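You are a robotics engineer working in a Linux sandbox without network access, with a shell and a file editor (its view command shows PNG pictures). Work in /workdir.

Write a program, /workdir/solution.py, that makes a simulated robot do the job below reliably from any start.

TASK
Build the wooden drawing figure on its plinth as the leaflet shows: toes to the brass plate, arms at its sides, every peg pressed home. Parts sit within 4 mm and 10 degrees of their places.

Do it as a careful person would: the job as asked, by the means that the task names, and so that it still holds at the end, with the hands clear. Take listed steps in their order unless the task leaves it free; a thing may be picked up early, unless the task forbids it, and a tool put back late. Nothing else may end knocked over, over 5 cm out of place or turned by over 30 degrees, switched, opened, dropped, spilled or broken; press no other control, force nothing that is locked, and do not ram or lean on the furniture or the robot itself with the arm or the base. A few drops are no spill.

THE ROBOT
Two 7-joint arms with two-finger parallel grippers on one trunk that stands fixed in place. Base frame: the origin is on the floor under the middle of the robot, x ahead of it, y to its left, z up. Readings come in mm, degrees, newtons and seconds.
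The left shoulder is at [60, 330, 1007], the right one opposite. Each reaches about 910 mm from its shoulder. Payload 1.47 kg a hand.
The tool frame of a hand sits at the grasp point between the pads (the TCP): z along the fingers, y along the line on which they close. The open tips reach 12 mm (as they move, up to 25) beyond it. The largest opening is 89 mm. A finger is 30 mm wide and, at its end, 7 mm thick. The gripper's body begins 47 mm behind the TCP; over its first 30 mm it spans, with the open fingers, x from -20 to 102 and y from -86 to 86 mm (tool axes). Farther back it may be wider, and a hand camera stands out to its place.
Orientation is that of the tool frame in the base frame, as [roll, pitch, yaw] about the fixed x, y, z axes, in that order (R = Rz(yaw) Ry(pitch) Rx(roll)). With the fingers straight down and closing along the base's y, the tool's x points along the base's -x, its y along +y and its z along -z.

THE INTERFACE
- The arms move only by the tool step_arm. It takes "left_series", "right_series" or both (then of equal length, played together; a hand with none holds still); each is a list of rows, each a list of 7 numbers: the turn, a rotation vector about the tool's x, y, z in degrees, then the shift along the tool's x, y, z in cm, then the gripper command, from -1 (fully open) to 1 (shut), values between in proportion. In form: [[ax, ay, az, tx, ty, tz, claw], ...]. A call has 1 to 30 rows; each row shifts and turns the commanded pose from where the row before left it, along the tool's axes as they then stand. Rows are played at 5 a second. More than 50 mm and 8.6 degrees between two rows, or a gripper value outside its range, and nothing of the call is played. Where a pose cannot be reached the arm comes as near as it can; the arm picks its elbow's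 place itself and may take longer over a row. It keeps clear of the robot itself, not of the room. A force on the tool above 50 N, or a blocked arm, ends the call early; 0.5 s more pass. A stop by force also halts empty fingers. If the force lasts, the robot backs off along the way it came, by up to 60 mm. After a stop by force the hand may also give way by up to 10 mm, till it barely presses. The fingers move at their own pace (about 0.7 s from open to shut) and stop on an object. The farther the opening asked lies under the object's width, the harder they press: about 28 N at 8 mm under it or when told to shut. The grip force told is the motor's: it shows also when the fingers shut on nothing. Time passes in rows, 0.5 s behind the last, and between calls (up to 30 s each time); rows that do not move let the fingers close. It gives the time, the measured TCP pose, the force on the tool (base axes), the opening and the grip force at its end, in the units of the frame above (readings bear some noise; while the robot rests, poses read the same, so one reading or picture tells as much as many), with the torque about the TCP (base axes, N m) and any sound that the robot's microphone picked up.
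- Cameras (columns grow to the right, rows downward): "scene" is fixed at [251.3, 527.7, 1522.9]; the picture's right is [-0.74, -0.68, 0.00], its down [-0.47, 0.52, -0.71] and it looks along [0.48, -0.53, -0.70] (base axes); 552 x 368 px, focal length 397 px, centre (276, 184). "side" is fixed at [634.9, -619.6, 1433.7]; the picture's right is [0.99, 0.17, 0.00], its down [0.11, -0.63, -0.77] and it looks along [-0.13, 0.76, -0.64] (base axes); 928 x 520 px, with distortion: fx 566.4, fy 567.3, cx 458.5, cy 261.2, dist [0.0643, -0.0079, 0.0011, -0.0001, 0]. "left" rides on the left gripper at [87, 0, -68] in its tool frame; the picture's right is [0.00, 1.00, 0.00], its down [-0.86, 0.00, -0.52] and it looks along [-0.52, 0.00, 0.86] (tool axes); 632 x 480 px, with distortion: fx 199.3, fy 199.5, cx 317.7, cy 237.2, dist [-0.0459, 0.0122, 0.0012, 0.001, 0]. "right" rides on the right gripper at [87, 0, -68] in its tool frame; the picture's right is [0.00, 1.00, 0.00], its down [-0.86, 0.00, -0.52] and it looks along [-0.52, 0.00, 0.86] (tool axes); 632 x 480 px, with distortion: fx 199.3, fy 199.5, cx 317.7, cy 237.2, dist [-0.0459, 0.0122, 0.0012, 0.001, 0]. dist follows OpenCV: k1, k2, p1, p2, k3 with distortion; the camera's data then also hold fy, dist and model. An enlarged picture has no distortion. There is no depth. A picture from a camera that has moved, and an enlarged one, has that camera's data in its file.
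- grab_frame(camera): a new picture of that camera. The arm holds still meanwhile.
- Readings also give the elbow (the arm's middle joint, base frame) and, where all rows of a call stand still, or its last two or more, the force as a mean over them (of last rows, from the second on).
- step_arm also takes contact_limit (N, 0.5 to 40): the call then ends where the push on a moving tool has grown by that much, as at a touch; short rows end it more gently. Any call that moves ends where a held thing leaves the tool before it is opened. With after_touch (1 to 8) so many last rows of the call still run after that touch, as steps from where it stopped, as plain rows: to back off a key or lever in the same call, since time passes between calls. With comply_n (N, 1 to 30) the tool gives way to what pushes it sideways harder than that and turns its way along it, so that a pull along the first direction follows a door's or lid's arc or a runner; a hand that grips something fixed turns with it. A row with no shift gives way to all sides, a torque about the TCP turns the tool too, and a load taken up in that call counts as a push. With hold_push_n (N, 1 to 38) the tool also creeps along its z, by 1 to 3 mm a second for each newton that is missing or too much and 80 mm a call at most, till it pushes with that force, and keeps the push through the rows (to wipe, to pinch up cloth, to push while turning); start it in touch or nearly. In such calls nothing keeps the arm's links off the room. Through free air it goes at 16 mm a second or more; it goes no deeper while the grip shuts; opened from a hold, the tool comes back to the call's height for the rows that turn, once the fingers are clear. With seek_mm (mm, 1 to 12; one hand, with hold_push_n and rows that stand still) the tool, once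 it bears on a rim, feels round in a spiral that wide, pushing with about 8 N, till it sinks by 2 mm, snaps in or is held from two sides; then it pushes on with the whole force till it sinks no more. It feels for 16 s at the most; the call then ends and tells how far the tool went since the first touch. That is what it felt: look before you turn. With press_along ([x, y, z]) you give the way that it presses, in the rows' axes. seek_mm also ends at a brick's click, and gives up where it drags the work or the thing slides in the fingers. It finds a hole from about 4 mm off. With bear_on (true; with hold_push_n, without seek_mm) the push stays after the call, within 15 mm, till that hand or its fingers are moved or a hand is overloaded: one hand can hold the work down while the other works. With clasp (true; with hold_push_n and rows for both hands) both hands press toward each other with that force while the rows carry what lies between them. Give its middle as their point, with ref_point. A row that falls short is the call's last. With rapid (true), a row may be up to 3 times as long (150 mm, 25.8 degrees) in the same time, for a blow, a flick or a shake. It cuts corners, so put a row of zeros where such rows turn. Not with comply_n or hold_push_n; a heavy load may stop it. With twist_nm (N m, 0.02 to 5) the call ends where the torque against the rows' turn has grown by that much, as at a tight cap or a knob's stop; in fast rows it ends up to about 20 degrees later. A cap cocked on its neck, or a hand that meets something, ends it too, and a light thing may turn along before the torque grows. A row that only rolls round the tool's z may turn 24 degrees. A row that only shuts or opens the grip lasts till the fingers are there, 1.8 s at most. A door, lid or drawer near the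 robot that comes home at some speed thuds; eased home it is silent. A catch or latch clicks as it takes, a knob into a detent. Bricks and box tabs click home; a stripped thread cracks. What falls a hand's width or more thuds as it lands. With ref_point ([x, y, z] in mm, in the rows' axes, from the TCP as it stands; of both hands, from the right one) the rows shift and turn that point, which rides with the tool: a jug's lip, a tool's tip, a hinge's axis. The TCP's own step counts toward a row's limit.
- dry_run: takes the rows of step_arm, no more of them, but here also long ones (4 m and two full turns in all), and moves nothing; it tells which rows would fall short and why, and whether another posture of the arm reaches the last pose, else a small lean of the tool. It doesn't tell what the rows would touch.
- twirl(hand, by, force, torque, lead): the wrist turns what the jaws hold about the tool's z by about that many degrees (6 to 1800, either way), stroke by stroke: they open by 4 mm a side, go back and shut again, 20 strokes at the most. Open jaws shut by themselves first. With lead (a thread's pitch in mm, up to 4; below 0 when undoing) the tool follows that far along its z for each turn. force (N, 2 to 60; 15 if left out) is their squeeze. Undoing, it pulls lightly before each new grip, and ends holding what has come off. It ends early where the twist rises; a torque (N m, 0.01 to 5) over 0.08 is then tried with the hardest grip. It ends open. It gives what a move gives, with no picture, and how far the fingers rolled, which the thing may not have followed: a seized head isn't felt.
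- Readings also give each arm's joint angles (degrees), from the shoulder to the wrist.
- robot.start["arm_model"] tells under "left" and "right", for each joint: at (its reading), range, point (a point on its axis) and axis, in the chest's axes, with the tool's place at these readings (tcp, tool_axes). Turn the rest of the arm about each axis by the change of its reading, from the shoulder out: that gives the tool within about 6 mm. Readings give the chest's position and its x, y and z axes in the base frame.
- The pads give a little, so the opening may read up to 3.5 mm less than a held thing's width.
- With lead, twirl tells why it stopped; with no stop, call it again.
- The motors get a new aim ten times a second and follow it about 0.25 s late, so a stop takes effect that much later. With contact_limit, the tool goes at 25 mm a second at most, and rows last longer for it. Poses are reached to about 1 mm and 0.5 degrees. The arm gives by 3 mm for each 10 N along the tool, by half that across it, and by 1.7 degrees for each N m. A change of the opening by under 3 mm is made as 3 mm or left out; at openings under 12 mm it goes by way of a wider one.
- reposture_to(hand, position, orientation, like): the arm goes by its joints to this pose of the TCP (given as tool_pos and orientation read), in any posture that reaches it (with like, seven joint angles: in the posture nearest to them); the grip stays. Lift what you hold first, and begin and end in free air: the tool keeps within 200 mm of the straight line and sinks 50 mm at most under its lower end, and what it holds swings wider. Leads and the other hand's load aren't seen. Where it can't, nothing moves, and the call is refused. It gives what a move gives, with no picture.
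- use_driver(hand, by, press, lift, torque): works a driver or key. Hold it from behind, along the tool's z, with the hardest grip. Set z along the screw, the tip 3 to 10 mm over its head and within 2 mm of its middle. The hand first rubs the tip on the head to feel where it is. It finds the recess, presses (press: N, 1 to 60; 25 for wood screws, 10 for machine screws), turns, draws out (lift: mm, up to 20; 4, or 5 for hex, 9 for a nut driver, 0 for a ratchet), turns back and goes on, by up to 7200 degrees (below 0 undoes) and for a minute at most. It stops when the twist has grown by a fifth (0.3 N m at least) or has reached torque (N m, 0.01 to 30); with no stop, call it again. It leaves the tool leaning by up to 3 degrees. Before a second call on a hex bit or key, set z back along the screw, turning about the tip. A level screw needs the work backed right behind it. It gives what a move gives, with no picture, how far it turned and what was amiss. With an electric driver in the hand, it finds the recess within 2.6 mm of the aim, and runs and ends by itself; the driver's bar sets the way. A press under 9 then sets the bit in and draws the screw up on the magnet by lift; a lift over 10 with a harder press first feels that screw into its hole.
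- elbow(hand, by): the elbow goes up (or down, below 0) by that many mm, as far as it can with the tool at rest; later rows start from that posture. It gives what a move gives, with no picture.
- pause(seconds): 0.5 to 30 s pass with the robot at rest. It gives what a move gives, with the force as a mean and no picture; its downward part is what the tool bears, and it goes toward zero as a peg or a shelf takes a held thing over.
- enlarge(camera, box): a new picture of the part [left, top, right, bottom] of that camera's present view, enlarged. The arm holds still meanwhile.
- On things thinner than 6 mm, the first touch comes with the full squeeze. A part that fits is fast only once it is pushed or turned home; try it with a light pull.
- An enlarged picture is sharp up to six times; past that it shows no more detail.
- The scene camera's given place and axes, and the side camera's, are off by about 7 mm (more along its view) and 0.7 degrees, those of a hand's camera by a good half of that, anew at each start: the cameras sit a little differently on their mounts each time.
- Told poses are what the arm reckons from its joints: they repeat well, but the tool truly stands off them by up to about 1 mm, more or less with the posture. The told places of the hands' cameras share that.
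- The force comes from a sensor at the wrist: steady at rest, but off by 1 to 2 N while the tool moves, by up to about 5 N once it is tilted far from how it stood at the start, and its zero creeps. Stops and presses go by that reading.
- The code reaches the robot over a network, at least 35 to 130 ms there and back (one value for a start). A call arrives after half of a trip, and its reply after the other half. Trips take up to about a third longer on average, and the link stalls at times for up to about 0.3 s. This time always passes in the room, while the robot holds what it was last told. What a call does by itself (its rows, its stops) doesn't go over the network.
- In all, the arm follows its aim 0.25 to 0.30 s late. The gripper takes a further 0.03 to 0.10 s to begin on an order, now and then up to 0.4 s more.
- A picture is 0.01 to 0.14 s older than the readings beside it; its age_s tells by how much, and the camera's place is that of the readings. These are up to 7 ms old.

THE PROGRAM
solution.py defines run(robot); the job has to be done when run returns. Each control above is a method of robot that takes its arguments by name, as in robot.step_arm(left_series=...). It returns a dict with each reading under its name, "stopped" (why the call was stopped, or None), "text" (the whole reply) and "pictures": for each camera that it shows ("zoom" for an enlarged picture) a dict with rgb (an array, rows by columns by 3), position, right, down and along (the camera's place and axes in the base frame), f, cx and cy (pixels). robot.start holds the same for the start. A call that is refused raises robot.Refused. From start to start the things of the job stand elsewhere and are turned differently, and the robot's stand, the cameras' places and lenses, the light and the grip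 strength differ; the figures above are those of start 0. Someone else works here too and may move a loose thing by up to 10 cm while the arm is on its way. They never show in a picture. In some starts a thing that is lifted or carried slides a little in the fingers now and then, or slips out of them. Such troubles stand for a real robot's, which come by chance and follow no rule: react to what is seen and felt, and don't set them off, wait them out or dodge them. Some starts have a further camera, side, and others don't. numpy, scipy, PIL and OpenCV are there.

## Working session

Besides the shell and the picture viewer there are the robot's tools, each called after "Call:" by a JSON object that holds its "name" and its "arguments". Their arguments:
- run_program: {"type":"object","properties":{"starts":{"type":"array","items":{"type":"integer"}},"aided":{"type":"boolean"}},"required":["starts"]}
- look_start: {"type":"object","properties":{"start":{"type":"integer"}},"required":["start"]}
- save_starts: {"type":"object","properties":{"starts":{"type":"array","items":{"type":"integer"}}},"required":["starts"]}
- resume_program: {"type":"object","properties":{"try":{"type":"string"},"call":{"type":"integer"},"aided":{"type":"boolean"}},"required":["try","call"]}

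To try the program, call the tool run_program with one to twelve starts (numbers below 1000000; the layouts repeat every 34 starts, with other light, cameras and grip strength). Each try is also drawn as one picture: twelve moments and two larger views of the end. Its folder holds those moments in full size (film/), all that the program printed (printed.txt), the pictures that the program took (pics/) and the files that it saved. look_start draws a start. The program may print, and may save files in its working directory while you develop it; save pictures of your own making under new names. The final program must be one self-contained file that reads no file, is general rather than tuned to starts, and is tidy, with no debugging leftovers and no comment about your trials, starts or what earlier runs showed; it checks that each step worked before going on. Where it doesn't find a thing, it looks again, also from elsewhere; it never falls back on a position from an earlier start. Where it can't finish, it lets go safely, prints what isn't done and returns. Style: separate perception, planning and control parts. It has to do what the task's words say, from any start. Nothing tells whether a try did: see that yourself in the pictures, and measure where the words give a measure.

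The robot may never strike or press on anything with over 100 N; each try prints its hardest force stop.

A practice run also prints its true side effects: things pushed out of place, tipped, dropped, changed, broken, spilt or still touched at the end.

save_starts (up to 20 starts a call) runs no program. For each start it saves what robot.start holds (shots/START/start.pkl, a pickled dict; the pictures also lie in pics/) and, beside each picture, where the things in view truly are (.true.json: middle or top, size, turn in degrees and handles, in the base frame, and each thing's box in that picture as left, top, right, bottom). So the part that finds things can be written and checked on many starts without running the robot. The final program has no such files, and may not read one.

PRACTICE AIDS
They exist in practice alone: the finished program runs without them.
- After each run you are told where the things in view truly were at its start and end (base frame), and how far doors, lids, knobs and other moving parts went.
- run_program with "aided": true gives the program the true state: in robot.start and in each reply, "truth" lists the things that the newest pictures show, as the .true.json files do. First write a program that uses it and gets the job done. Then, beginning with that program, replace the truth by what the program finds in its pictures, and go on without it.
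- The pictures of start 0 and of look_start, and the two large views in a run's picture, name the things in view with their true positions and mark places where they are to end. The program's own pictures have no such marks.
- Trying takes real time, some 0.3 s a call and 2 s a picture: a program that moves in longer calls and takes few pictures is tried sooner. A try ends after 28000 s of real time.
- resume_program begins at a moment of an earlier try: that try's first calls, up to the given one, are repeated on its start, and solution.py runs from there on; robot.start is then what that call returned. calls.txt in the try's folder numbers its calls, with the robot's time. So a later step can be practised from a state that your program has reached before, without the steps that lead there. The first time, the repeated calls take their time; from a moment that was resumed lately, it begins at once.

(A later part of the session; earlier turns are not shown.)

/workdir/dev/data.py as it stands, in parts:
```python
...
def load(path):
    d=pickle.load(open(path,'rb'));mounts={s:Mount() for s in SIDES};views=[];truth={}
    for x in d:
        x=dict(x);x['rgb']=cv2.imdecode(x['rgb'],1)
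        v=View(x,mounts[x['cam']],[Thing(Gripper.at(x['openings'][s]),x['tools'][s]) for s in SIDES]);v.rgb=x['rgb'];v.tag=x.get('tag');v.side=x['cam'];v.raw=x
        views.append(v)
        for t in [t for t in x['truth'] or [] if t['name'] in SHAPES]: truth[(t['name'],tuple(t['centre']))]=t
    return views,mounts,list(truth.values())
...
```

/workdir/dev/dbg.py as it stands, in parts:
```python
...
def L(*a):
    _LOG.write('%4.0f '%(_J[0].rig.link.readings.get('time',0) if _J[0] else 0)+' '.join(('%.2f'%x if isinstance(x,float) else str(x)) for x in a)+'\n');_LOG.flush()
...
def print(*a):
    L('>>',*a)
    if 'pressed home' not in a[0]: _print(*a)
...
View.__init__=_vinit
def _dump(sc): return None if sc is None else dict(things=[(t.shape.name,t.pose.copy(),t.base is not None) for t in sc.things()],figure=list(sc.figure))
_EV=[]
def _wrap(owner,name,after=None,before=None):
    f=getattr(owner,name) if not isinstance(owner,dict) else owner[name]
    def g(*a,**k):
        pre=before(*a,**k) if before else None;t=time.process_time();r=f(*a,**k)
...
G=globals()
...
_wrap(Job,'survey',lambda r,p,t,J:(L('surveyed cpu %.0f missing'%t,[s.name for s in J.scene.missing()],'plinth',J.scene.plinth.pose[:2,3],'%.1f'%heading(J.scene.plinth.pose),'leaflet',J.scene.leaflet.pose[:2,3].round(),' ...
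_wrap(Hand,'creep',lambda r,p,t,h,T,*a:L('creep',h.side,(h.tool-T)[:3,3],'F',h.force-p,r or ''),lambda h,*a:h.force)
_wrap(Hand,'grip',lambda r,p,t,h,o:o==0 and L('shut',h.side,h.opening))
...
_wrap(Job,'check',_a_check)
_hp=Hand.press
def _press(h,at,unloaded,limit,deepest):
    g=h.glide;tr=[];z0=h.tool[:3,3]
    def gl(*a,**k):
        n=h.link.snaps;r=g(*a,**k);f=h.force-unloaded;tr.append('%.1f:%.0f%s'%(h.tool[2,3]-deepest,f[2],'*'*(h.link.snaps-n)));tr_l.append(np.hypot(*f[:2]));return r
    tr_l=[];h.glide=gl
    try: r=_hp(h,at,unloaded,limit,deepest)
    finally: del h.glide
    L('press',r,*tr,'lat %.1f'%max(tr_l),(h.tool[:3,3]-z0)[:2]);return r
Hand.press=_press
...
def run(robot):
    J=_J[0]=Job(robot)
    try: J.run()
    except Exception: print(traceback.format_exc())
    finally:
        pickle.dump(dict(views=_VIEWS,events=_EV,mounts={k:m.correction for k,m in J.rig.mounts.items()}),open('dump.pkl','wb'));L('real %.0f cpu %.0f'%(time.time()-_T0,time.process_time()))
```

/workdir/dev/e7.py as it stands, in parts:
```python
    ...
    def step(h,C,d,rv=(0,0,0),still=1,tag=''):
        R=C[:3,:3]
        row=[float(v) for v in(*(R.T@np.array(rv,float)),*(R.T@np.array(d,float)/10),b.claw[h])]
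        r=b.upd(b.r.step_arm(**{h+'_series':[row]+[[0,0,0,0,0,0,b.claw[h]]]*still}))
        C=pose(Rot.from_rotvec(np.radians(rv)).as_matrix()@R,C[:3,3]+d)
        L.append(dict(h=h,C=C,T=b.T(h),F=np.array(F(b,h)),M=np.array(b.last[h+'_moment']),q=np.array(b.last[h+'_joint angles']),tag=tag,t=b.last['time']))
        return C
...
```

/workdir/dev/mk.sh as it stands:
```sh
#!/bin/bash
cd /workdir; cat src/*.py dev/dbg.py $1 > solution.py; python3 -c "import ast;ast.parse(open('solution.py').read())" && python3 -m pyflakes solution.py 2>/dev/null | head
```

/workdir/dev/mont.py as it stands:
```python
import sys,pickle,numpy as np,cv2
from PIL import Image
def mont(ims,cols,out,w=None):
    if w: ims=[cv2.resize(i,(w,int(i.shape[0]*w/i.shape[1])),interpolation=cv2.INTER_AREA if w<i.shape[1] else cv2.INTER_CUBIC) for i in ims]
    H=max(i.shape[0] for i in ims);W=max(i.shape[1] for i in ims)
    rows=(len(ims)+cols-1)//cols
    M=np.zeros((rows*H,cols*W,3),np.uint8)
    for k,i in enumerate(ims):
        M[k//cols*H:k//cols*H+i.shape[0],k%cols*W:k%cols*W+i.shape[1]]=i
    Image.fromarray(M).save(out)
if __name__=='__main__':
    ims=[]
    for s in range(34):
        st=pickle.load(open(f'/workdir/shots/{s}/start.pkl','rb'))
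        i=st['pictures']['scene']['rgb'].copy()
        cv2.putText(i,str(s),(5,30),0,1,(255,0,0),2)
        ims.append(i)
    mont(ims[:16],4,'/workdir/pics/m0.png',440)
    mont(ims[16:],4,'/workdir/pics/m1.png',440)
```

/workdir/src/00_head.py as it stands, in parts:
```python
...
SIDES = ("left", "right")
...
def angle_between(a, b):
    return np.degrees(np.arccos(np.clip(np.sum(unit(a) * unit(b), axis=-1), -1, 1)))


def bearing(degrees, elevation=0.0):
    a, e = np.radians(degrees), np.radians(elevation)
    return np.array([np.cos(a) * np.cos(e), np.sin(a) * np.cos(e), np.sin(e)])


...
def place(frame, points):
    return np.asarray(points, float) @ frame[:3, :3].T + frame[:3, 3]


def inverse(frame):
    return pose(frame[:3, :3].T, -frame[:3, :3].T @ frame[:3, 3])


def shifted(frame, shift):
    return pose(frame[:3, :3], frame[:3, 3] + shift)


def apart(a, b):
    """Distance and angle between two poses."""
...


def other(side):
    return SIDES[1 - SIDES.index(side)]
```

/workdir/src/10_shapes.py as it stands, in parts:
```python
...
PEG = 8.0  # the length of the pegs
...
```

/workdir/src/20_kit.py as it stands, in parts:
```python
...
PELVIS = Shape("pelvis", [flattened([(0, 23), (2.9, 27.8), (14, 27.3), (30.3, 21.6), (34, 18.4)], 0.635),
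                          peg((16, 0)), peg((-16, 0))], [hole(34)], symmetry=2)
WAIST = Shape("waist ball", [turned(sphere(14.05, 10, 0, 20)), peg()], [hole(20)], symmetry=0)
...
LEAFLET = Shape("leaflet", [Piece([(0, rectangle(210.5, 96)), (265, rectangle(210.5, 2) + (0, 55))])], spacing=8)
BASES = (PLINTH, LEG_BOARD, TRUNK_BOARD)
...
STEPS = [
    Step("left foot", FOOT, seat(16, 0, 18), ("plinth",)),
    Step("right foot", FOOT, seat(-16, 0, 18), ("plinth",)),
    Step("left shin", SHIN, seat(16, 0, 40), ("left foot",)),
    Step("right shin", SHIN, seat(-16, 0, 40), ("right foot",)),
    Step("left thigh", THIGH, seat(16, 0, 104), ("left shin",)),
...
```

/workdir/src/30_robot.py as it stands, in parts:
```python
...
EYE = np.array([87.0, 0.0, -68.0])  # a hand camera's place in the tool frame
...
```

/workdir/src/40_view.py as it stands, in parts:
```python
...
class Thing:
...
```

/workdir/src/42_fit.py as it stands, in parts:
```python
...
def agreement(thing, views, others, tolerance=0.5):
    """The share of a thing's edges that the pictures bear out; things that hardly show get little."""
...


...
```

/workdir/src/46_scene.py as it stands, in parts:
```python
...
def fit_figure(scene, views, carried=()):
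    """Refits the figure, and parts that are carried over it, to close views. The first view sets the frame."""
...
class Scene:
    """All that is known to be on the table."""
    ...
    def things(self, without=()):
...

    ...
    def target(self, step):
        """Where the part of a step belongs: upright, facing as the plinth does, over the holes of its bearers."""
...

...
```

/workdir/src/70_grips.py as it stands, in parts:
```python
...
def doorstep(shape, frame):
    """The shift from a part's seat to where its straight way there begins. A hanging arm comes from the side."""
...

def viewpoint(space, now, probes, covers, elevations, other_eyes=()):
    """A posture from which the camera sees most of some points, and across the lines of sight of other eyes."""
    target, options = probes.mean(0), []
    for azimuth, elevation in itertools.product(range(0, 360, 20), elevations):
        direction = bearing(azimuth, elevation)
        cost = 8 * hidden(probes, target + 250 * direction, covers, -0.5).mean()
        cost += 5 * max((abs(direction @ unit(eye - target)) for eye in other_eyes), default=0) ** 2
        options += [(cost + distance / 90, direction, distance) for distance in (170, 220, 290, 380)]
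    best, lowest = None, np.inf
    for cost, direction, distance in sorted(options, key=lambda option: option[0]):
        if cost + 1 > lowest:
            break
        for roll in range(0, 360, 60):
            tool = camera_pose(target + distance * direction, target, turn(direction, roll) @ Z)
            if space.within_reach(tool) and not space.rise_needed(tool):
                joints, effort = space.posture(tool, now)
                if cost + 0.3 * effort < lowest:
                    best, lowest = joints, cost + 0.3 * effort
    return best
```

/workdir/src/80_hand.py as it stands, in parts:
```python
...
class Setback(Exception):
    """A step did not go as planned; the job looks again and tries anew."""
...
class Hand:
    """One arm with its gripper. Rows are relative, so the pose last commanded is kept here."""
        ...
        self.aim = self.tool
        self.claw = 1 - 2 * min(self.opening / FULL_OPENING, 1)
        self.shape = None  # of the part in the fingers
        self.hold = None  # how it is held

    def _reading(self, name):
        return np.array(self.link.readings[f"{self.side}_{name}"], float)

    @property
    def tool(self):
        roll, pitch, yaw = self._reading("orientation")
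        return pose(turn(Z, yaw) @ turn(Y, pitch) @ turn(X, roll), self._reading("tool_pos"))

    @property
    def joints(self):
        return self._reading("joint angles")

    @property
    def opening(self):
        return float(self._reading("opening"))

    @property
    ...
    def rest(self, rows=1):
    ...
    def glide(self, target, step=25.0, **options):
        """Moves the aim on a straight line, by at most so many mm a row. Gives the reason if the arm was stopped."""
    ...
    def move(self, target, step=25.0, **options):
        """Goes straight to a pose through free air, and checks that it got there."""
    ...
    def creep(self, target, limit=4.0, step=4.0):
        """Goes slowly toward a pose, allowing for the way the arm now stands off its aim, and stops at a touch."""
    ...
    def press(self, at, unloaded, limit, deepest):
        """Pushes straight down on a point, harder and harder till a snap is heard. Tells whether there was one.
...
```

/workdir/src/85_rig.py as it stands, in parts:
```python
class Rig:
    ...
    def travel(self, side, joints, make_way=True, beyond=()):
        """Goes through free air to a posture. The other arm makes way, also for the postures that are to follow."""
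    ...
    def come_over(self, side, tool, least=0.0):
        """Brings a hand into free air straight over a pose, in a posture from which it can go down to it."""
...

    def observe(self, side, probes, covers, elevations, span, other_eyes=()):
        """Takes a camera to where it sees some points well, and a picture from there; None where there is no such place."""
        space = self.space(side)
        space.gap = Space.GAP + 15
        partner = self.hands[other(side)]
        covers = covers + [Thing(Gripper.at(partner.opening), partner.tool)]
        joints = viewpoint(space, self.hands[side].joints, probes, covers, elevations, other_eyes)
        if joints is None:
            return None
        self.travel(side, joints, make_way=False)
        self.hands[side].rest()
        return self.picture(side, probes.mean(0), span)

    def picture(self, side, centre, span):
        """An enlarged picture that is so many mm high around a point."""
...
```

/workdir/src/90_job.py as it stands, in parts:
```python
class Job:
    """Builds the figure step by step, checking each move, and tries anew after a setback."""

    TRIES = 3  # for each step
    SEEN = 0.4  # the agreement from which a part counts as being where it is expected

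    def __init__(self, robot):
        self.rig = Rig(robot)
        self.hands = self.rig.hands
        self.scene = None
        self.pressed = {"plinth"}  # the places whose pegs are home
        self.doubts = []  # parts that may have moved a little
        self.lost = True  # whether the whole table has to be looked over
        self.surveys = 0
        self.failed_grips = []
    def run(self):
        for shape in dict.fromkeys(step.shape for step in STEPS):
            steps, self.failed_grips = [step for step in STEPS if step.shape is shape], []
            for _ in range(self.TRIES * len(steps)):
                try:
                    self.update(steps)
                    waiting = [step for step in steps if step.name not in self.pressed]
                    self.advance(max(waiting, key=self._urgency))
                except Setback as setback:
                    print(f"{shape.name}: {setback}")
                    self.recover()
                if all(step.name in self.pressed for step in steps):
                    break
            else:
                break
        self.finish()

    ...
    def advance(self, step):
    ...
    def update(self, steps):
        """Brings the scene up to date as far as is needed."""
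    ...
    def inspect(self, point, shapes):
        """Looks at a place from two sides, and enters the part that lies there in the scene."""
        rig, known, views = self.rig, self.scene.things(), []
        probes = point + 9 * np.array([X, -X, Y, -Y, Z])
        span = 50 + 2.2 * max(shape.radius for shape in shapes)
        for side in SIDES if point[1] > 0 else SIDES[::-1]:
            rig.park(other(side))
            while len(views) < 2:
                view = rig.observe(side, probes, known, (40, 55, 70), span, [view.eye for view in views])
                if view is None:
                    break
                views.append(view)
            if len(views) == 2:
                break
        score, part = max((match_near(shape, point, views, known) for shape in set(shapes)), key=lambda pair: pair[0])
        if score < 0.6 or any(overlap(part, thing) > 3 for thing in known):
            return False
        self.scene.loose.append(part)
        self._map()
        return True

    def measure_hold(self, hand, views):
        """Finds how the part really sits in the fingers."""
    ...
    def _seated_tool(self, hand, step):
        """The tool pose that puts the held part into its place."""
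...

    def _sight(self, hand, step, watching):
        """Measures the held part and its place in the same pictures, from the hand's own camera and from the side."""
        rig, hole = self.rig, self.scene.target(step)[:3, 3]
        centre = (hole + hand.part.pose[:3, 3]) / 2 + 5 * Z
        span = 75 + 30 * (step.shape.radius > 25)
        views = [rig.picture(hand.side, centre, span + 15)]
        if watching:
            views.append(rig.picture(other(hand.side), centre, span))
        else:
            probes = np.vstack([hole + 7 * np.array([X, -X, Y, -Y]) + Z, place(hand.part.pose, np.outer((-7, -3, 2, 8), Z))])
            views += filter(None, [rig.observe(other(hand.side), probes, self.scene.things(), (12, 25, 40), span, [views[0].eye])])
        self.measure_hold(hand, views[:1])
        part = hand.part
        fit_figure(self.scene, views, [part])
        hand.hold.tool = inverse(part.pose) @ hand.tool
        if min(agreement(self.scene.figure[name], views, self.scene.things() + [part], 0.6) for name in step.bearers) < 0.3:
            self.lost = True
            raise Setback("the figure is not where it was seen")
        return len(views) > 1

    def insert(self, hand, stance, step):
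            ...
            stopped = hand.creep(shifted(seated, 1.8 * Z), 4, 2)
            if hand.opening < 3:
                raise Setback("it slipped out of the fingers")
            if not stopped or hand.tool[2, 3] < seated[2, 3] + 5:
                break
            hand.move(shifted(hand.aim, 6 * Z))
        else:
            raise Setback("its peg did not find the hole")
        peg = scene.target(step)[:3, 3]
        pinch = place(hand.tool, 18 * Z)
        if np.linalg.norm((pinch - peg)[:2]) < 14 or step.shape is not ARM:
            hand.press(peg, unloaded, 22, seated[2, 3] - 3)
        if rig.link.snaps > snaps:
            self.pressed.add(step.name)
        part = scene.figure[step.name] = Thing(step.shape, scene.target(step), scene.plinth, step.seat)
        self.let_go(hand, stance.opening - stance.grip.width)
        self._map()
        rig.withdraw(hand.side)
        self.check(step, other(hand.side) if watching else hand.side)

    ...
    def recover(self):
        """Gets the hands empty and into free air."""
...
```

```bash
cd /workdir; sed -i 's/stopped in row \([0-9]*\) (\w* hand): the force on the tool changed.*/STOP\1/' runs/025_start14/log.txt; cut -c1-170 runs/025_start14/log.txt | tail -n +151 | grep -v "held\|placing"; grep REFUSED runs/025_start14/log.txt
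```

```text
 590 shut left 18.70
 599    REFUSED reposture_to it found no way there; nothing moved left [ 61.2  20.3 -18.3 119.6  61.7  -5.6 132.4] [ 17.7   0.5  -3.6 144.   28.5  -7.6  65.4] [ -7.2 -53.
 613 creep left [ 0.  -0.4 -0.7] F [0.2 0.  0. ] 
 618 figure [-1.   0.3 -1.2] [0.1 0.2 0.1] ['0.65', '0.77', '0.79'] dev [ 0.1 -0.   0.2] [-0.1  0.2 -0. ] v [87, 88] cam [-1.6 -1.5 -2.5]
 620 creep left [-0.1 -0.3  0.5] F [ 0.1 -0.1  0.2] 
 620 figure [ 0.5  0.1 -0.1] [-0.2  0.1 -0.1] ['0.62', '0.79', '0.73'] dev [ 0.2 -0.1  0.1] [-0.2  0.3 -0. ] v [89, 90] cam [-1.7 -1.2 -2.7]
 624 creep left [-0.1  0.2 -0.1] F [ 0.1 -0.1 -0.1] 
 629    ! step_arm heard: snap 
 631 press True 4.5:3 4.4:6 4.3:10 4.2:13 3.4:16* 3.4:0 lat 2.4 [-0.1 -0.5]
 635 check left shin dz 0.3 v 91 0.74 cam [-1.6 -1.1 -2.7]
 635 >> left shin: pressed home
 635 PLAN thigh lean 0 [605. 144. 786.] left direct cost 1.50 w 26.20 open 42.20 tilt 30 cpu 4
 648 recheck thigh 0.80 [-0.6 -0.1 -0. ] [ 0.2  0.  -0.4] v 92
 654 creep left [-0.3  0.1 -0.1] F [0.  0.1 0.1] 
 655 shut left 24.90
 664 creep left [1.1 1.2 0. ] F [ 0.1  0.  -0.2] 
 674 figure [ 0.3 -0.1 -0.3] [1.  0.4 0.2] ['0.58', '0.66', '0.80'] dev [ 0.  -0.3  0.3] [0.5 0.7 0. ] v [94, 95] cam [-1.5  0.9  0.3]
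 676 creep left [ 0.  -0.1 -0.3] F [-0.2 -0.4  0. ] 
 676 figure [0.1 0.1 0.1] [-0.  0.  0.] ['0.57', '0.64', '0.77'] dev [ 0.  -0.2  0.3] [ 0.4  0.7 -0. ] v [96, 97] cam [-1.6  0.7  0.2]
 680 creep left [-0.3 -0.6  5.6] F [ 0.  -0.2  0.2] STOP6
 682 creep left [ 0.3 -0.   0.4] F [ 0.1 -0.2 -0.2] 
 682 figure [-0.   0.1  0.1] [-0.  -0.1  0. ] ['0.59', '0.66', '0.77'] dev [-0.  -0.2  0.4] [0.4 0.6 0. ] v [98, 99] cam [-1.5  0.7 -0.1]
 686 creep left [-0.3 -0.2  5.5] F [-0.8  0.6  1. ] STOP5
 688 creep left [ 0.3  0.5 -0.1] F [ 0.2  0.1 -0.1] 
 688 figure [ 0.  -0.2 -0. ] [0.  0.1 0. ] ['0.60', '0.66', '0.78'] dev [ 0.  -0.2  0.3] [0.4 0.7 0. ] v [100, 101] cam [-1.5  0.7  0.1]
 693 creep left [0.6 0.3 6.1] F [-0.1 -0.3  0. ] STOP5
 695 creep left [-0.8  0.1  0.2] F [0.2 0.3 0.1] 
 695 figure [ 0.1 -0.1  0.1] [ 0.1 -0.  -0.1] ['0.58', '0.64', '0.76'] dev [ 0.  -0.2  0.3] [0.5 0.7 0. ] v [102, 103] cam [-1.3  0.8  0.2]
 699 creep left [0.2 0.3 5.4] F [ 0.1 -0.4 -0.1] STOP6
 700 >> thigh: its peg did not find the hole
 701 LAY
 711 creep left [-0.2  0.2 -0.1] F [-0.5 -0.4  0.2] 
 729   match thigh 0.78 [593. 347. 757.] [591. 348. 751.] lean 85 [104, 105]
 729 PLAN thigh lean 0 [666. 221. 786.] left direct cost 1.63 w 26.20 open 42.20 tilt 30 cpu 3
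 738    posture off [ 21.3   0.4 -21.7  -2.2  -9.1   0.9   8.9]
 741 recheck thigh 0.85 [-2.  -0.9 -0.3] [ 0.   0.3 -0.9] v 106
 746 creep left [-0.4  0.3 -0.4] F [-0.2 -0.3  0.6] 
 748 shut left 24.90
 761 creep left [ 1.  -0.5  0.4] F [0.4 0.2 0. ] 
 766 figure [-1.5  0.8  0.3] [-0.5 -0.7  0.1] ['0.85', '0.81', '0.82'] dev [ 0.  -0.3  0.9] [-0. -0.  0.] v [108, 109] cam [-1.3  0.5  0.1]
 769 creep left [-0.8  0.1 -0.2] F [0.2 0.  0. ] 
 769 figure [ 0.6 -0.3 -0.2] [ 0.1 -0.   0. ] ['0.82', '0.81', '0.80'] dev [-0.1 -0.2  1. ] [ 0.1 -0.1 -0. ] v [110, 111] cam [-0.7  0.7 -0.1]
 772 creep left [ 0.3  0.3 -0.3] F [-0.2  0.1  0.3] 
 778    ! step_arm heard: snap 
 780 press True 4.4:3 4.3:6 4.3:9 4.1:12 3.9:15 3.0:17* 3.0:1 lat 0.8 [-0.3  0. ]
 782 check right thigh dz -0.3 v 112 0.75 cam [-0.7  0.7  0.2]
 782 >> right thigh: pressed home
 782 PLAN thigh lean 85 [591. 348. 751.] left direct cost 3.31 w 26.20 open 42.20 tilt 10 cpu 1
 794 recheck thigh 0.81 [ 0.1 -0.   0.3] [ 0.2  1.9 -0.6] v 113
 798 creep left [ 0.2  0.1 -0.3] F [-0.1 -0.2  0.3] 
 800 shut left 24.90
 819 creep left [-0.4  0.6 -0.5] F [-0.2 -0.5 -0.2] 
 825 figure [-0.1 -1.4  0.2] [0.3 0.  0. ] ['0.75', '0.76', '0.81'] dev [0.1 0.2 1.1] [-0.   0.1  0. ] v [115, 116] cam [-1.4 -2.3 -0.1]
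 828 creep left [0.4 0.1 0.2] F [-0.6  0.2 -0.2] 
 828 figure [0.1 0.5 0. ] [-0.6 -0.1 -0. ] ['0.72', '0.71', '0.81'] dev [-0.   0.5  1. ] [-0.6  0.   0. ] v [117, 118] cam [-0.8 -1.8 -0.6]
 831 creep left [ 0.  -0.5 -0.1] F [0.5 0.5 0.2] 
 836    ! step_arm heard: snap 
 838 press True 4.7:2 4.5:6 4.5:11 4.5:16 3.4:18* 3.5:2 lat 0.7 [0.  0.5]
 840 check left thigh dz -0.0 v 119 0.74 cam [-0.8 -1.9 -0.6]
 840 >> left thigh: pressed home
 840 PLAN pelvis lean 0 [ 626. -173.  770.] right direct cost 4.27 w 35.20 open 51.20 tilt 30 cpu 0
 850 recheck pelvis 0.89 [0.5 1.7 0. ] [-0.  -0.1 -0. ] v 120
 861 creep right [ 0.4  1.6 -1.6] F [ 0.  -0.1  0.2] 
 863 shut right 34.80
 872 creep right [-0.2  0.9 -0.5] F [ 0.3 -0.1 -0.4] 
 878 figure [ 0.3 -0.1 -0.1] [ 0.6  0.  -0.1] ['0.51', '0.70', '0.82'] dev [-0.7 -0.2  0.4] [-0.2 -0.1 -0. ] v [122, 123] cam [0.5 0.4 0.1]
 880 creep right [-0.1 -0.1  0.2] F [ 0.  -0.2  0.4] 
 880 figure [ 0.1 -0.2  0.1] [0.  0.1 0. ] ['0.47', '0.67', '0.82'] dev [-0.6 -0.4  0.3] [-0.2  0.  -0. ] v [124, 125] cam [0.4 0.  0.3]
 884 creep right [-0.2 -0.5 -0.3] F [-0.7  0.  -0.3] 
 895 press False 3.5:2 3.6:5 3.6:8 3.5:11 3.5:14 3.5:17 3.5:20 2.8:22 -3.3:19 -3.3:1 lat 1.3 [-0.7 -0.3]
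 897 check pelvis dz 0.0 v 126 0.82 cam [0.3 0.  0.7]
 900 shut right 0.00
 903 figure [-1.1  0.9  0.4] [-0.6 -0.8  1. ] ['0.70', '0.64'] dev [-0.7  0.   0.6] [-0.5 -0.7  0.6] v [127] cam [0. 0. 0.]
 907 creep right [ 0.2  0.1 -0.3] F [0.1 0.  0.9] 
 917 press False 4.7:3 4.6:8 4.6:12 4.6:17 4.6:21 4.5:26 4.5:30 4.5:34 4.7:1 lat 1.1 [ 0.1 -0.2]
 918 >> pelvis: no snap was heard
 920 shut right 0.00
 926 figure [ 3.2 -0.4  0. ] [0.7 1.2 0.4] ['0.45', '0.70'] dev [ 0.3 -0.   0.5] [0.2 0.4 1.1] v [128] cam [0. 0. 0.]
 930 creep right [-0.1  0.  -0.1] F [-0.1  0.1  0.7] 
 940 press False 4.8:2 4.7:7 4.9:12 4.7:16 4.7:21 4.7:26 4.7:31 4.7:35 4.9:1 lat 0.9 [-0.3  0.3]
 942 >> pelvis: no snap was heard
 944 shut right 0.00
 950 figure [-3.1  1.3  0.2] [-0.9 -1.1 -0.8] ['0.60', '0.72'] dev [-0.9  0.4  0.6] [-0.7 -0.7  0.4] v [129] cam [0. 0. 0.]
 955 creep right [ 0.4 -0.4  0.4] F [-0.3  0.2 -0.2] 
 968 press False 5.1:1 5.0:2 5.1:6 5.0:9 5.0:13 5.0:16 4.9:19 4.5:23 4.6:26 4.5:30 4.5:34 4.8:1 lat 1.1 [ 0.5 -0.1]
 969 >> pelvis: no snap was heard
 978 >> Not done: pelvis, waist ball, chest, neck, left arm, right arm, head.
 978 real 664 cpu 111
 356    REFUSED reposture_to it found no way there; nothing moved left [ -31.2   46.4   82.5  168.4 -136.1   95.8   41.6] [-24.   11.9  55.2 161.9 -98.8  98.8  24.1] [ 57.8  73.6 -24.2  44.5 -28.6  98.  121.9] gap 73
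 599    REFUSED reposture_to it found no way there; nothing moved left [ 61.2  20.3 -18.3 119.6  61.7  -5.6 132.4] [ 17.7   0.5  -3.6 144.   28.5  -7.6  65.4] [ -7.2 -53.   -3.5 142.3   0.6  70.9  -9.9] gap 481
```

```bash
cd /workdir; cat dev/ov.py; python3 dev/ov.py 025 16 17 41 42
```

```text
import sys,glob,cv2,numpy as np
sys.path.insert(0,'/workdir/dev')
from mont import mont
d=sorted(glob.glob('/workdir/runs/%s*'%sys.argv[1]))[-1];ims=[]
for n in sys.argv[2:]:
    im=cv2.imread('%s/ov/%03d.jpg'%(d,int(n)))
    if im is not None: ims.append(im[...,::-1])
mont(ims,min(3,len(ims)) if len(ims)!=4 else 2,'/tmp/o.png',None if len(ims)<5 else 520)
```

View /tmp/o.png

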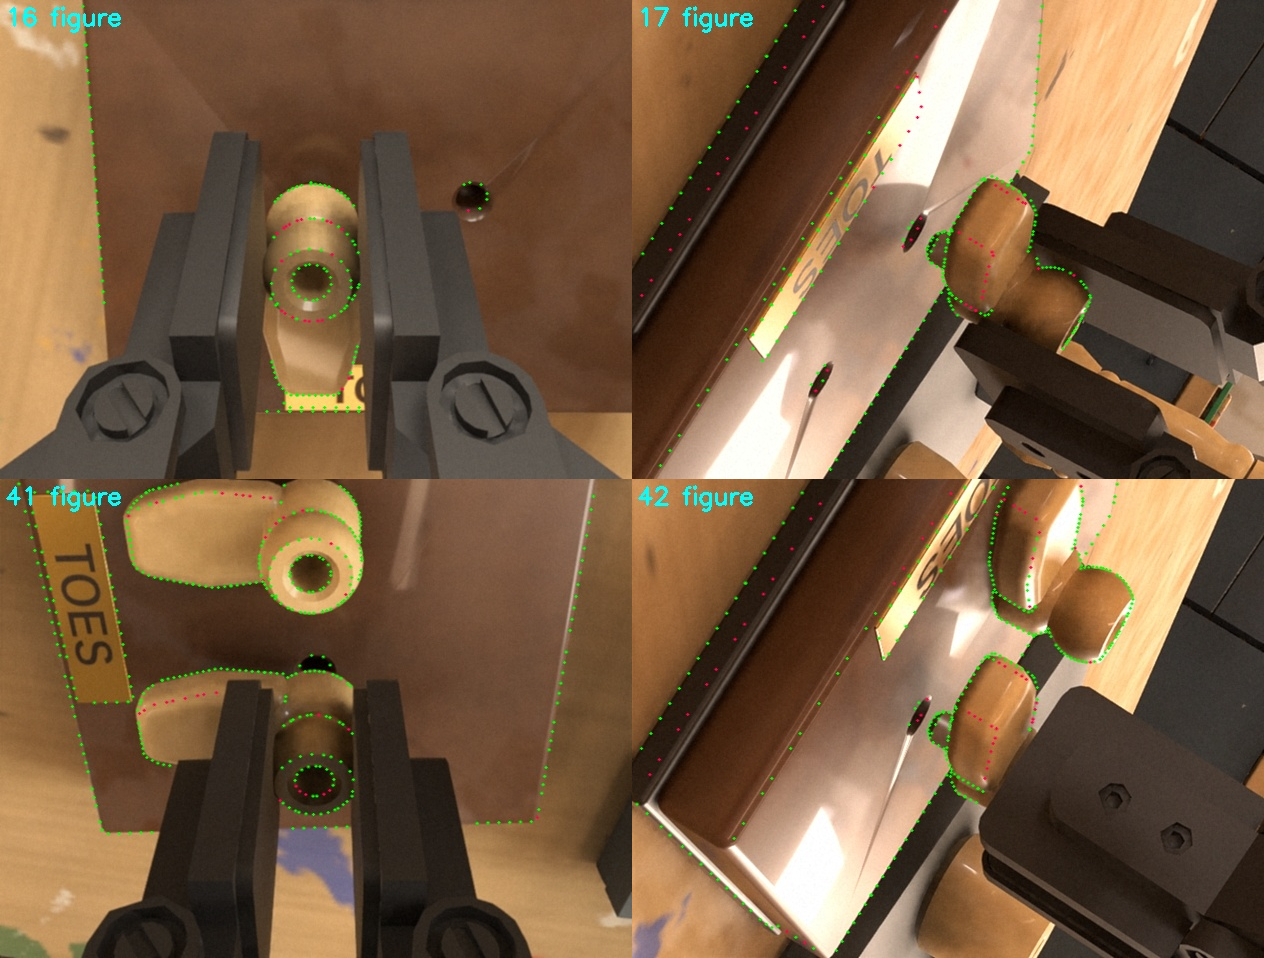

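```bash
cd /workdir; cat > dev/ed.py <<'EOF'
def sub(f,a,b,n=1):
    f='/workdir/'+f;s=open(f).read();assert s.count(a)>=1,(f,a);open(f,'w').write(s.replace(a,b) if n==0 else s.replace(a,b,n))
def between(f,a,b,new):
    f='/workdir/'+f;s=open(f).read();i=s.index(a);j=s.index(b,i) if b else len(s);open(f,'w').write(s[:i]+new+s[j:])
HEAD,SHAPES,KIT,ROBOT,VIEW,FIT,SEARCH,SCENE,SPACE,GRIPS,HAND,RIG,JOB=['src/'+x+'.py' for x in '00_head 10_shapes 20_kit 30_robot 40_view 42_fit 44_search 46_scene 60_space 70_grips 80_hand 85_rig 90_job'.split()]
DBG='dev/dbg.py'
EOF
python3 - <<'EOF'
exec(open('/workdir/dev/ed.py').read())
between(JOB,'    def _sight(','        peg = scene.target(step)[:3, 3]\n','''    def _watch(self, hand, step, eyes):
        """Takes the other camera to where it sees the peg and its hole from a new side. Tells whether it got there."""
        hole, part = self.scene.target(step)[:3, 3], hand.part
        probes = np.vstack([hole + 7 * np.array([X, -X, Y, -Y]) + Z, place(part.pose, np.outer((-7, -3, 2, 8), Z))])
        if not self.rig.observe(other(hand.side), probes, self.scene.things(), (12, 25, 40), eyes):
            return False
        eyes.append(self.hands[other(hand.side)].eye)
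        return True

    def _sight(self, hand, step, watched):
        """Measures the held part and its place in the same pictures, from the hand's own camera and from the side."""
        centre = (self.scene.target(step) + hand.part.pose)[:3, 3] / 2 + 5 * Z
        span = 75 + 30 * (step.shape.radius > 25)
        views = [self.rig.picture(hand.side, centre, span + 15)]
        if watched:
            views.append(self.rig.picture(other(hand.side), centre, span))
        self.measure_hold(hand, views[:1])
        part = hand.part
        fit_figure(self.scene, views, [part])
        hand.hold.tool = inverse(part.pose) @ hand.tool
        if min(agreement(self.scene.figure[name], views, self.scene.things() + [part], 0.6) for name in step.bearers) < 0.3:
            self.lost = True
            raise Setback("the figure is not where it was seen")

    def _hover(self, hand, step, watched):
        """Brings the held part's peg close over its hole. Gives the tool pose at which the part is home."""
        for _ in range(4):
            if hand.creep(shifted(self._seated_tool(hand, step), (PEG + 3.5) * Z), 6):
                raise Setback("it met something over its place")
            self._sight(hand, step, watched)
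            seated = self._seated_tool(hand, step)
            if np.linalg.norm((seated - hand.tool)[:2, 3]) < 1.5 and apart(seated, hand.tool)[1] < 2:
                return seated
        raise Setback("it can't be lined up with its hole")

    def insert(self, hand, stance, step):
        """Sets the held part's peg into its hole, presses on it and lets go."""
        rig, scene = self.rig, self.scene
        hover = shifted(stance.tool, doorstep(step.shape, stance.frame))
        rig.come_over(hand.side, hover)
        if hand.creep(hover, 6, 5):
            self.lost = True
            raise Setback("it met something over the figure")
        eyes = [hand.eye]
        watched = self._watch(hand, step, eyes)
        self._sight(hand, step, watched)
        for attempt, offset in enumerate(self.SEARCH):
            if attempt == 1:
                self._watch(hand, step, eyes)
            seated = shifted(self._hover(hand, step, watched), offset)
            hand.rest(2)
            unloaded, snaps = hand.force, rig.link.snaps
            if hand.creep(shifted(seated, 1.8 * Z), 4, 2):
                hand.press(scene.target(step)[:3, 3], unloaded, 10, seated[2, 3] + 4)
            if hand.opening < 3:
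                raise Setback("it slipped out of the fingers")
            if hand.tool[2, 3] < seated[2, 3] + 5:
                break
            hand.move(shifted(hand.aim, 6 * Z))
        else:
            raise Setback("its peg did not find the hole")
''')
sub(JOB,"other(hand.side) if watching else","other(hand.side) if watched else")
sub(JOB,'''where it is expected
''','''where it is expected
    SEARCH = [0 * Z, 0 * Z] + [1.8 * bearing(angle) for angle in (0, 180, 60, 240, 120, 300)]  # aims around a hole
''')
sub(JOB,'''            while len(views) < 2:
                view = rig.observe(side, probes, known, (40, 55, 70), span, [view.eye for view in views])
                if view is None:
                    break
                views.append(view)
''','''            while len(views) < 2 and rig.observe(side, probes, known, (40, 55, 70), [view.eye for view in views]):
                views.append(rig.picture(side, point, span))
''')
sub(RIG,'''elevations, span, other_eyes=()):
        """Takes a camera to where it sees some points well, and a picture from there; None where there is no such place."""''','''elevations, other_eyes=()):
        """Takes a camera to where it sees some points well. Tells whether there is such a place."""''')
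sub(RIG,'''            return None
        self.travel(side, joints, make_way=False)
        self.hands[side].rest()
        return self.picture(side, probes.mean(0), span)
''','''            return False
        self.travel(side, joints, make_way=False)
        self.hands[side].rest()
        return True
''')
sub(HAND,'''    @property
    def joints(self):''','''    @property
    def eye(self):
        return place(self.tool, EYE)

    @property
    def joints(self):''')
sub(DBG,"tr.append('%.1f:%.0f%s'%(h.tool[2,3]-deepest,f[2],'*'*(h.link.snaps-n)))","tr.append('%.1f:%.0f%s%s'%(h.tool[2,3]-deepest,f[2],'(%.0f,%.0f)'%(f[0],f[1]) if np.hypot(*f[:2])>1.5 and limit<15 else '','*'*(h.link.snaps-n)))")
sub(DBG,"L('press',r,*tr,'lat %.1f'%max(tr_l),(h.tool[:3,3]-z0)[:2])","L('press',r,*tr,'lat %.1f'%max(tr_l),'off',(h.tool[:3,3]-(_SEAT[0] if limit<30 else z0))[:2])")
sub(DBG,"_hp=Hand.press","""_SEAT=[None]
_wrap(Job,'_hover',lambda r,*a:_SEAT.__setitem__(0,r[:3,3]))
_wrap(Job,'_watch',lambda r,p,t,J,h,step,eyes:L('watch',[(round(float(np.degrees(np.arctan2(d[1],d[0])))),round(90-float(angle_between(d,Z))),round(float(np.linalg.norm(d)))) for d in np.array(eyes)-J.scene.target(step)[:3,3]]))
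def _state(J,step):
    name='state_%04d.pkl'%J.rig.link.readings['time'];pickle.dump(dict(scene=_dump(J.scene),pressed=J.pressed,mounts={k:m.correction for k,m in J.rig.mounts.items()},lenses=J.rig.lenses),open(name,'wb'));L('STATE',name,'%.1f'%J.rig.link.readings['time'],step.name)
_wrap(Job,'advance',None,_state)
_hp=Hand.press""")
sub(DBG,"'F',h.force-p,r or '')","'F',h.force-p,'STOP' if r else '')")
sub(DBG,"""    J=_J[0]=Job(robot)
""","""    S=G.get('RESUME') and pickle.load(open('/workdir/runs/'+RESUME,'rb'))
    if S: robot.start['pictures']=S['lenses']
    J=_J[0]=Job(robot)
    if S:
        BY={s.name:s for s in [x.shape for x in STEPS]+[*BASES,LEAFLET]};sd=S['scene'];T=[Thing(BY[n],p.copy()) for n,p,_ in sd['things']];k=len(sd['figure']);sc=Scene(T[0],T[k:k+2],T[-1])
        for name,t in zip(sd['figure'][1:],T[1:k]): t.base=T[0];t.seat=[s for s in STEPS if s.name==name][0].seat;sc.figure[name]=t
        sc.loose=T[k+2:-1]
        for t,(_,_,seated) in zip(sc.loose,sd['things'][k+2:-1]):
            if seated: t.base=min(sc.boards,key=lambda b:np.linalg.norm(b.middle-t.middle));t.seat=inverse(t.base.pose)@t.pose
        J.scene,J.pressed,J.lost,J.surveys=sc,set(S['pressed']),False,1
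        for s in SIDES: J.rig.mounts[s].correction=S['mounts'][s]
""")
sub(JOB,'''            for _ in range(self.TRIES * len(steps)):
                try:
                    self.update(steps)
                    waiting = [step for step in steps if step.name not in self.pressed]
                    self.advance(max(waiting, key=self._urgency))
                except Setback as setback:
                    print(f"{shape.name}: {setback}")
                    self.recover()
                if all(step.name in self.pressed for step in steps):
                    break
''','''            for _ in range(self.TRIES * len(steps) + 1):
                waiting = [step for step in steps if step.name not in self.pressed]
                if not waiting:
                    break
                try:
                    self.update(steps)
                    self.advance(max(waiting, key=self._urgency))
                except Setback as setback:
                    print(f"{shape.name}: {setback}")
                    self.recover()
''')
EOF
cat > dev/x4.py <<'EOF'

PELVIS.symmetry=1
_p2=Hand.press
def _press2(h,at,unloaded,limit,deepest):
    r=_p2(h,at,unloaded,limit,deepest)
    if h.shape in (PELVIS,WAIST) and limit>15:
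        a=h.aim;z=h.tool[2,3]
        for k in range(5):
            h.glide(shifted(h.aim,.8*Z));f=h.force-unloaded;L('pull %.1f'%(h.tool[2,3]-z),f)
            if f[2]<-3: break
        h.creep(a,4,2)
        if h.shape is PELVIS and not r: _J[0].pressed.add('pelvis')
    return r
Hand.press=_press2
EOF
dev/mk.sh dev/x4.py
```

```text
(no output)
```

Call:
{"name": "run_program", "arguments": {"starts": [14], "aided": true}}

```text
start 14: the program ran to its end; ended at 950 s after 623 calls; force stops 0; side effects: none; picture: runs/026_start14/film.png
truly, at the start (base frame, mm): figure plinth middle [609.0, -38.0, 749.0], turned -165.0 degrees; wooden pelvis middle [625.0, -173.0, 770.0], turned -86.0 degrees; wooden arm middle [691.0, -178.0, 840.0], turned 94.0 degrees; wooden arm middle [696.0, -237.0, 840.0], turned -86.0 degrees; wooden foot middle [551.0, 227.0, 764.0], turned -94.0 degrees; wooden shin middle [610.0, 223.0, 785.0], turned -94.0 degrees; wooden thigh middle [665.0, 220.0, 786.0], turned -94.0 degrees; wooden foot middle [546.0, 147.0, 764.0], turned -94.0 degrees; wooden shin middle [660.0, 140.0, 785.0], turned -94.0 degrees; wooden thigh middle [605.0, 143.0, 786.0], turned -94.0 degrees; waist ball middle [566.0, -162.0, 763.0], turned -86.0 degrees; wooden chest piece middle [631.0, -257.0, 784.0], turned -86.0 degrees; wooden neck middle [570.0, -217.0, 760.0], turned -86.0 degrees; wooden head middle [574.0, -272.0, 771.0], turned -86.0 degrees; leg board middle [607.0, 183.0, 748.0], turned -94.0 degrees; figure leaflet middle [832.0, 180.0, 873.0], turned -90.0 degrees
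truly, at the end (base frame, mm): figure plinth middle [609.0, -38.0, 749.0], turned -165.0 degrees; wooden pelvis middle [609.0, -38.0, 923.0], turned -165.0 degrees; wooden arm middle [691.0, -178.0, 840.0], turned 94.0 degrees; wooden arm middle [696.0, -237.0, 840.0], turned -86.0 degrees; wooden foot middle [622.0, -24.0, 765.0], turned -165.0 degrees; wooden shin middle [625.0, -34.0, 808.0], turned -120.0 degrees; wooden thigh middle [625.0, -34.0, 873.0], turned -135.0 degrees; wooden foot middle [591.0, -32.0, 765.0], turned -165.0 degrees; wooden shin middle [594.0, -42.0, 808.0], turned -46.0 degrees; wooden thigh middle [594.0, -42.0, 873.0], turned -75.0 degrees; waist ball middle [609.0, -38.0, 950.0], turned -76.0 degrees; wooden chest piece middle [609.0, -38.0, 991.0], turned -165.0 degrees; wooden neck middle [603.0, -37.0, 1030.0], turned 0.0 degrees; wooden head middle [574.0, -271.0, 771.0], turned -86.0 degrees
thigh: the figure is not where it was seen
neck: it does not stand in its place
neck: it was not found
neck: it was not found
neck: it was not found
Not done: neck, left arm, right arm, head.
```

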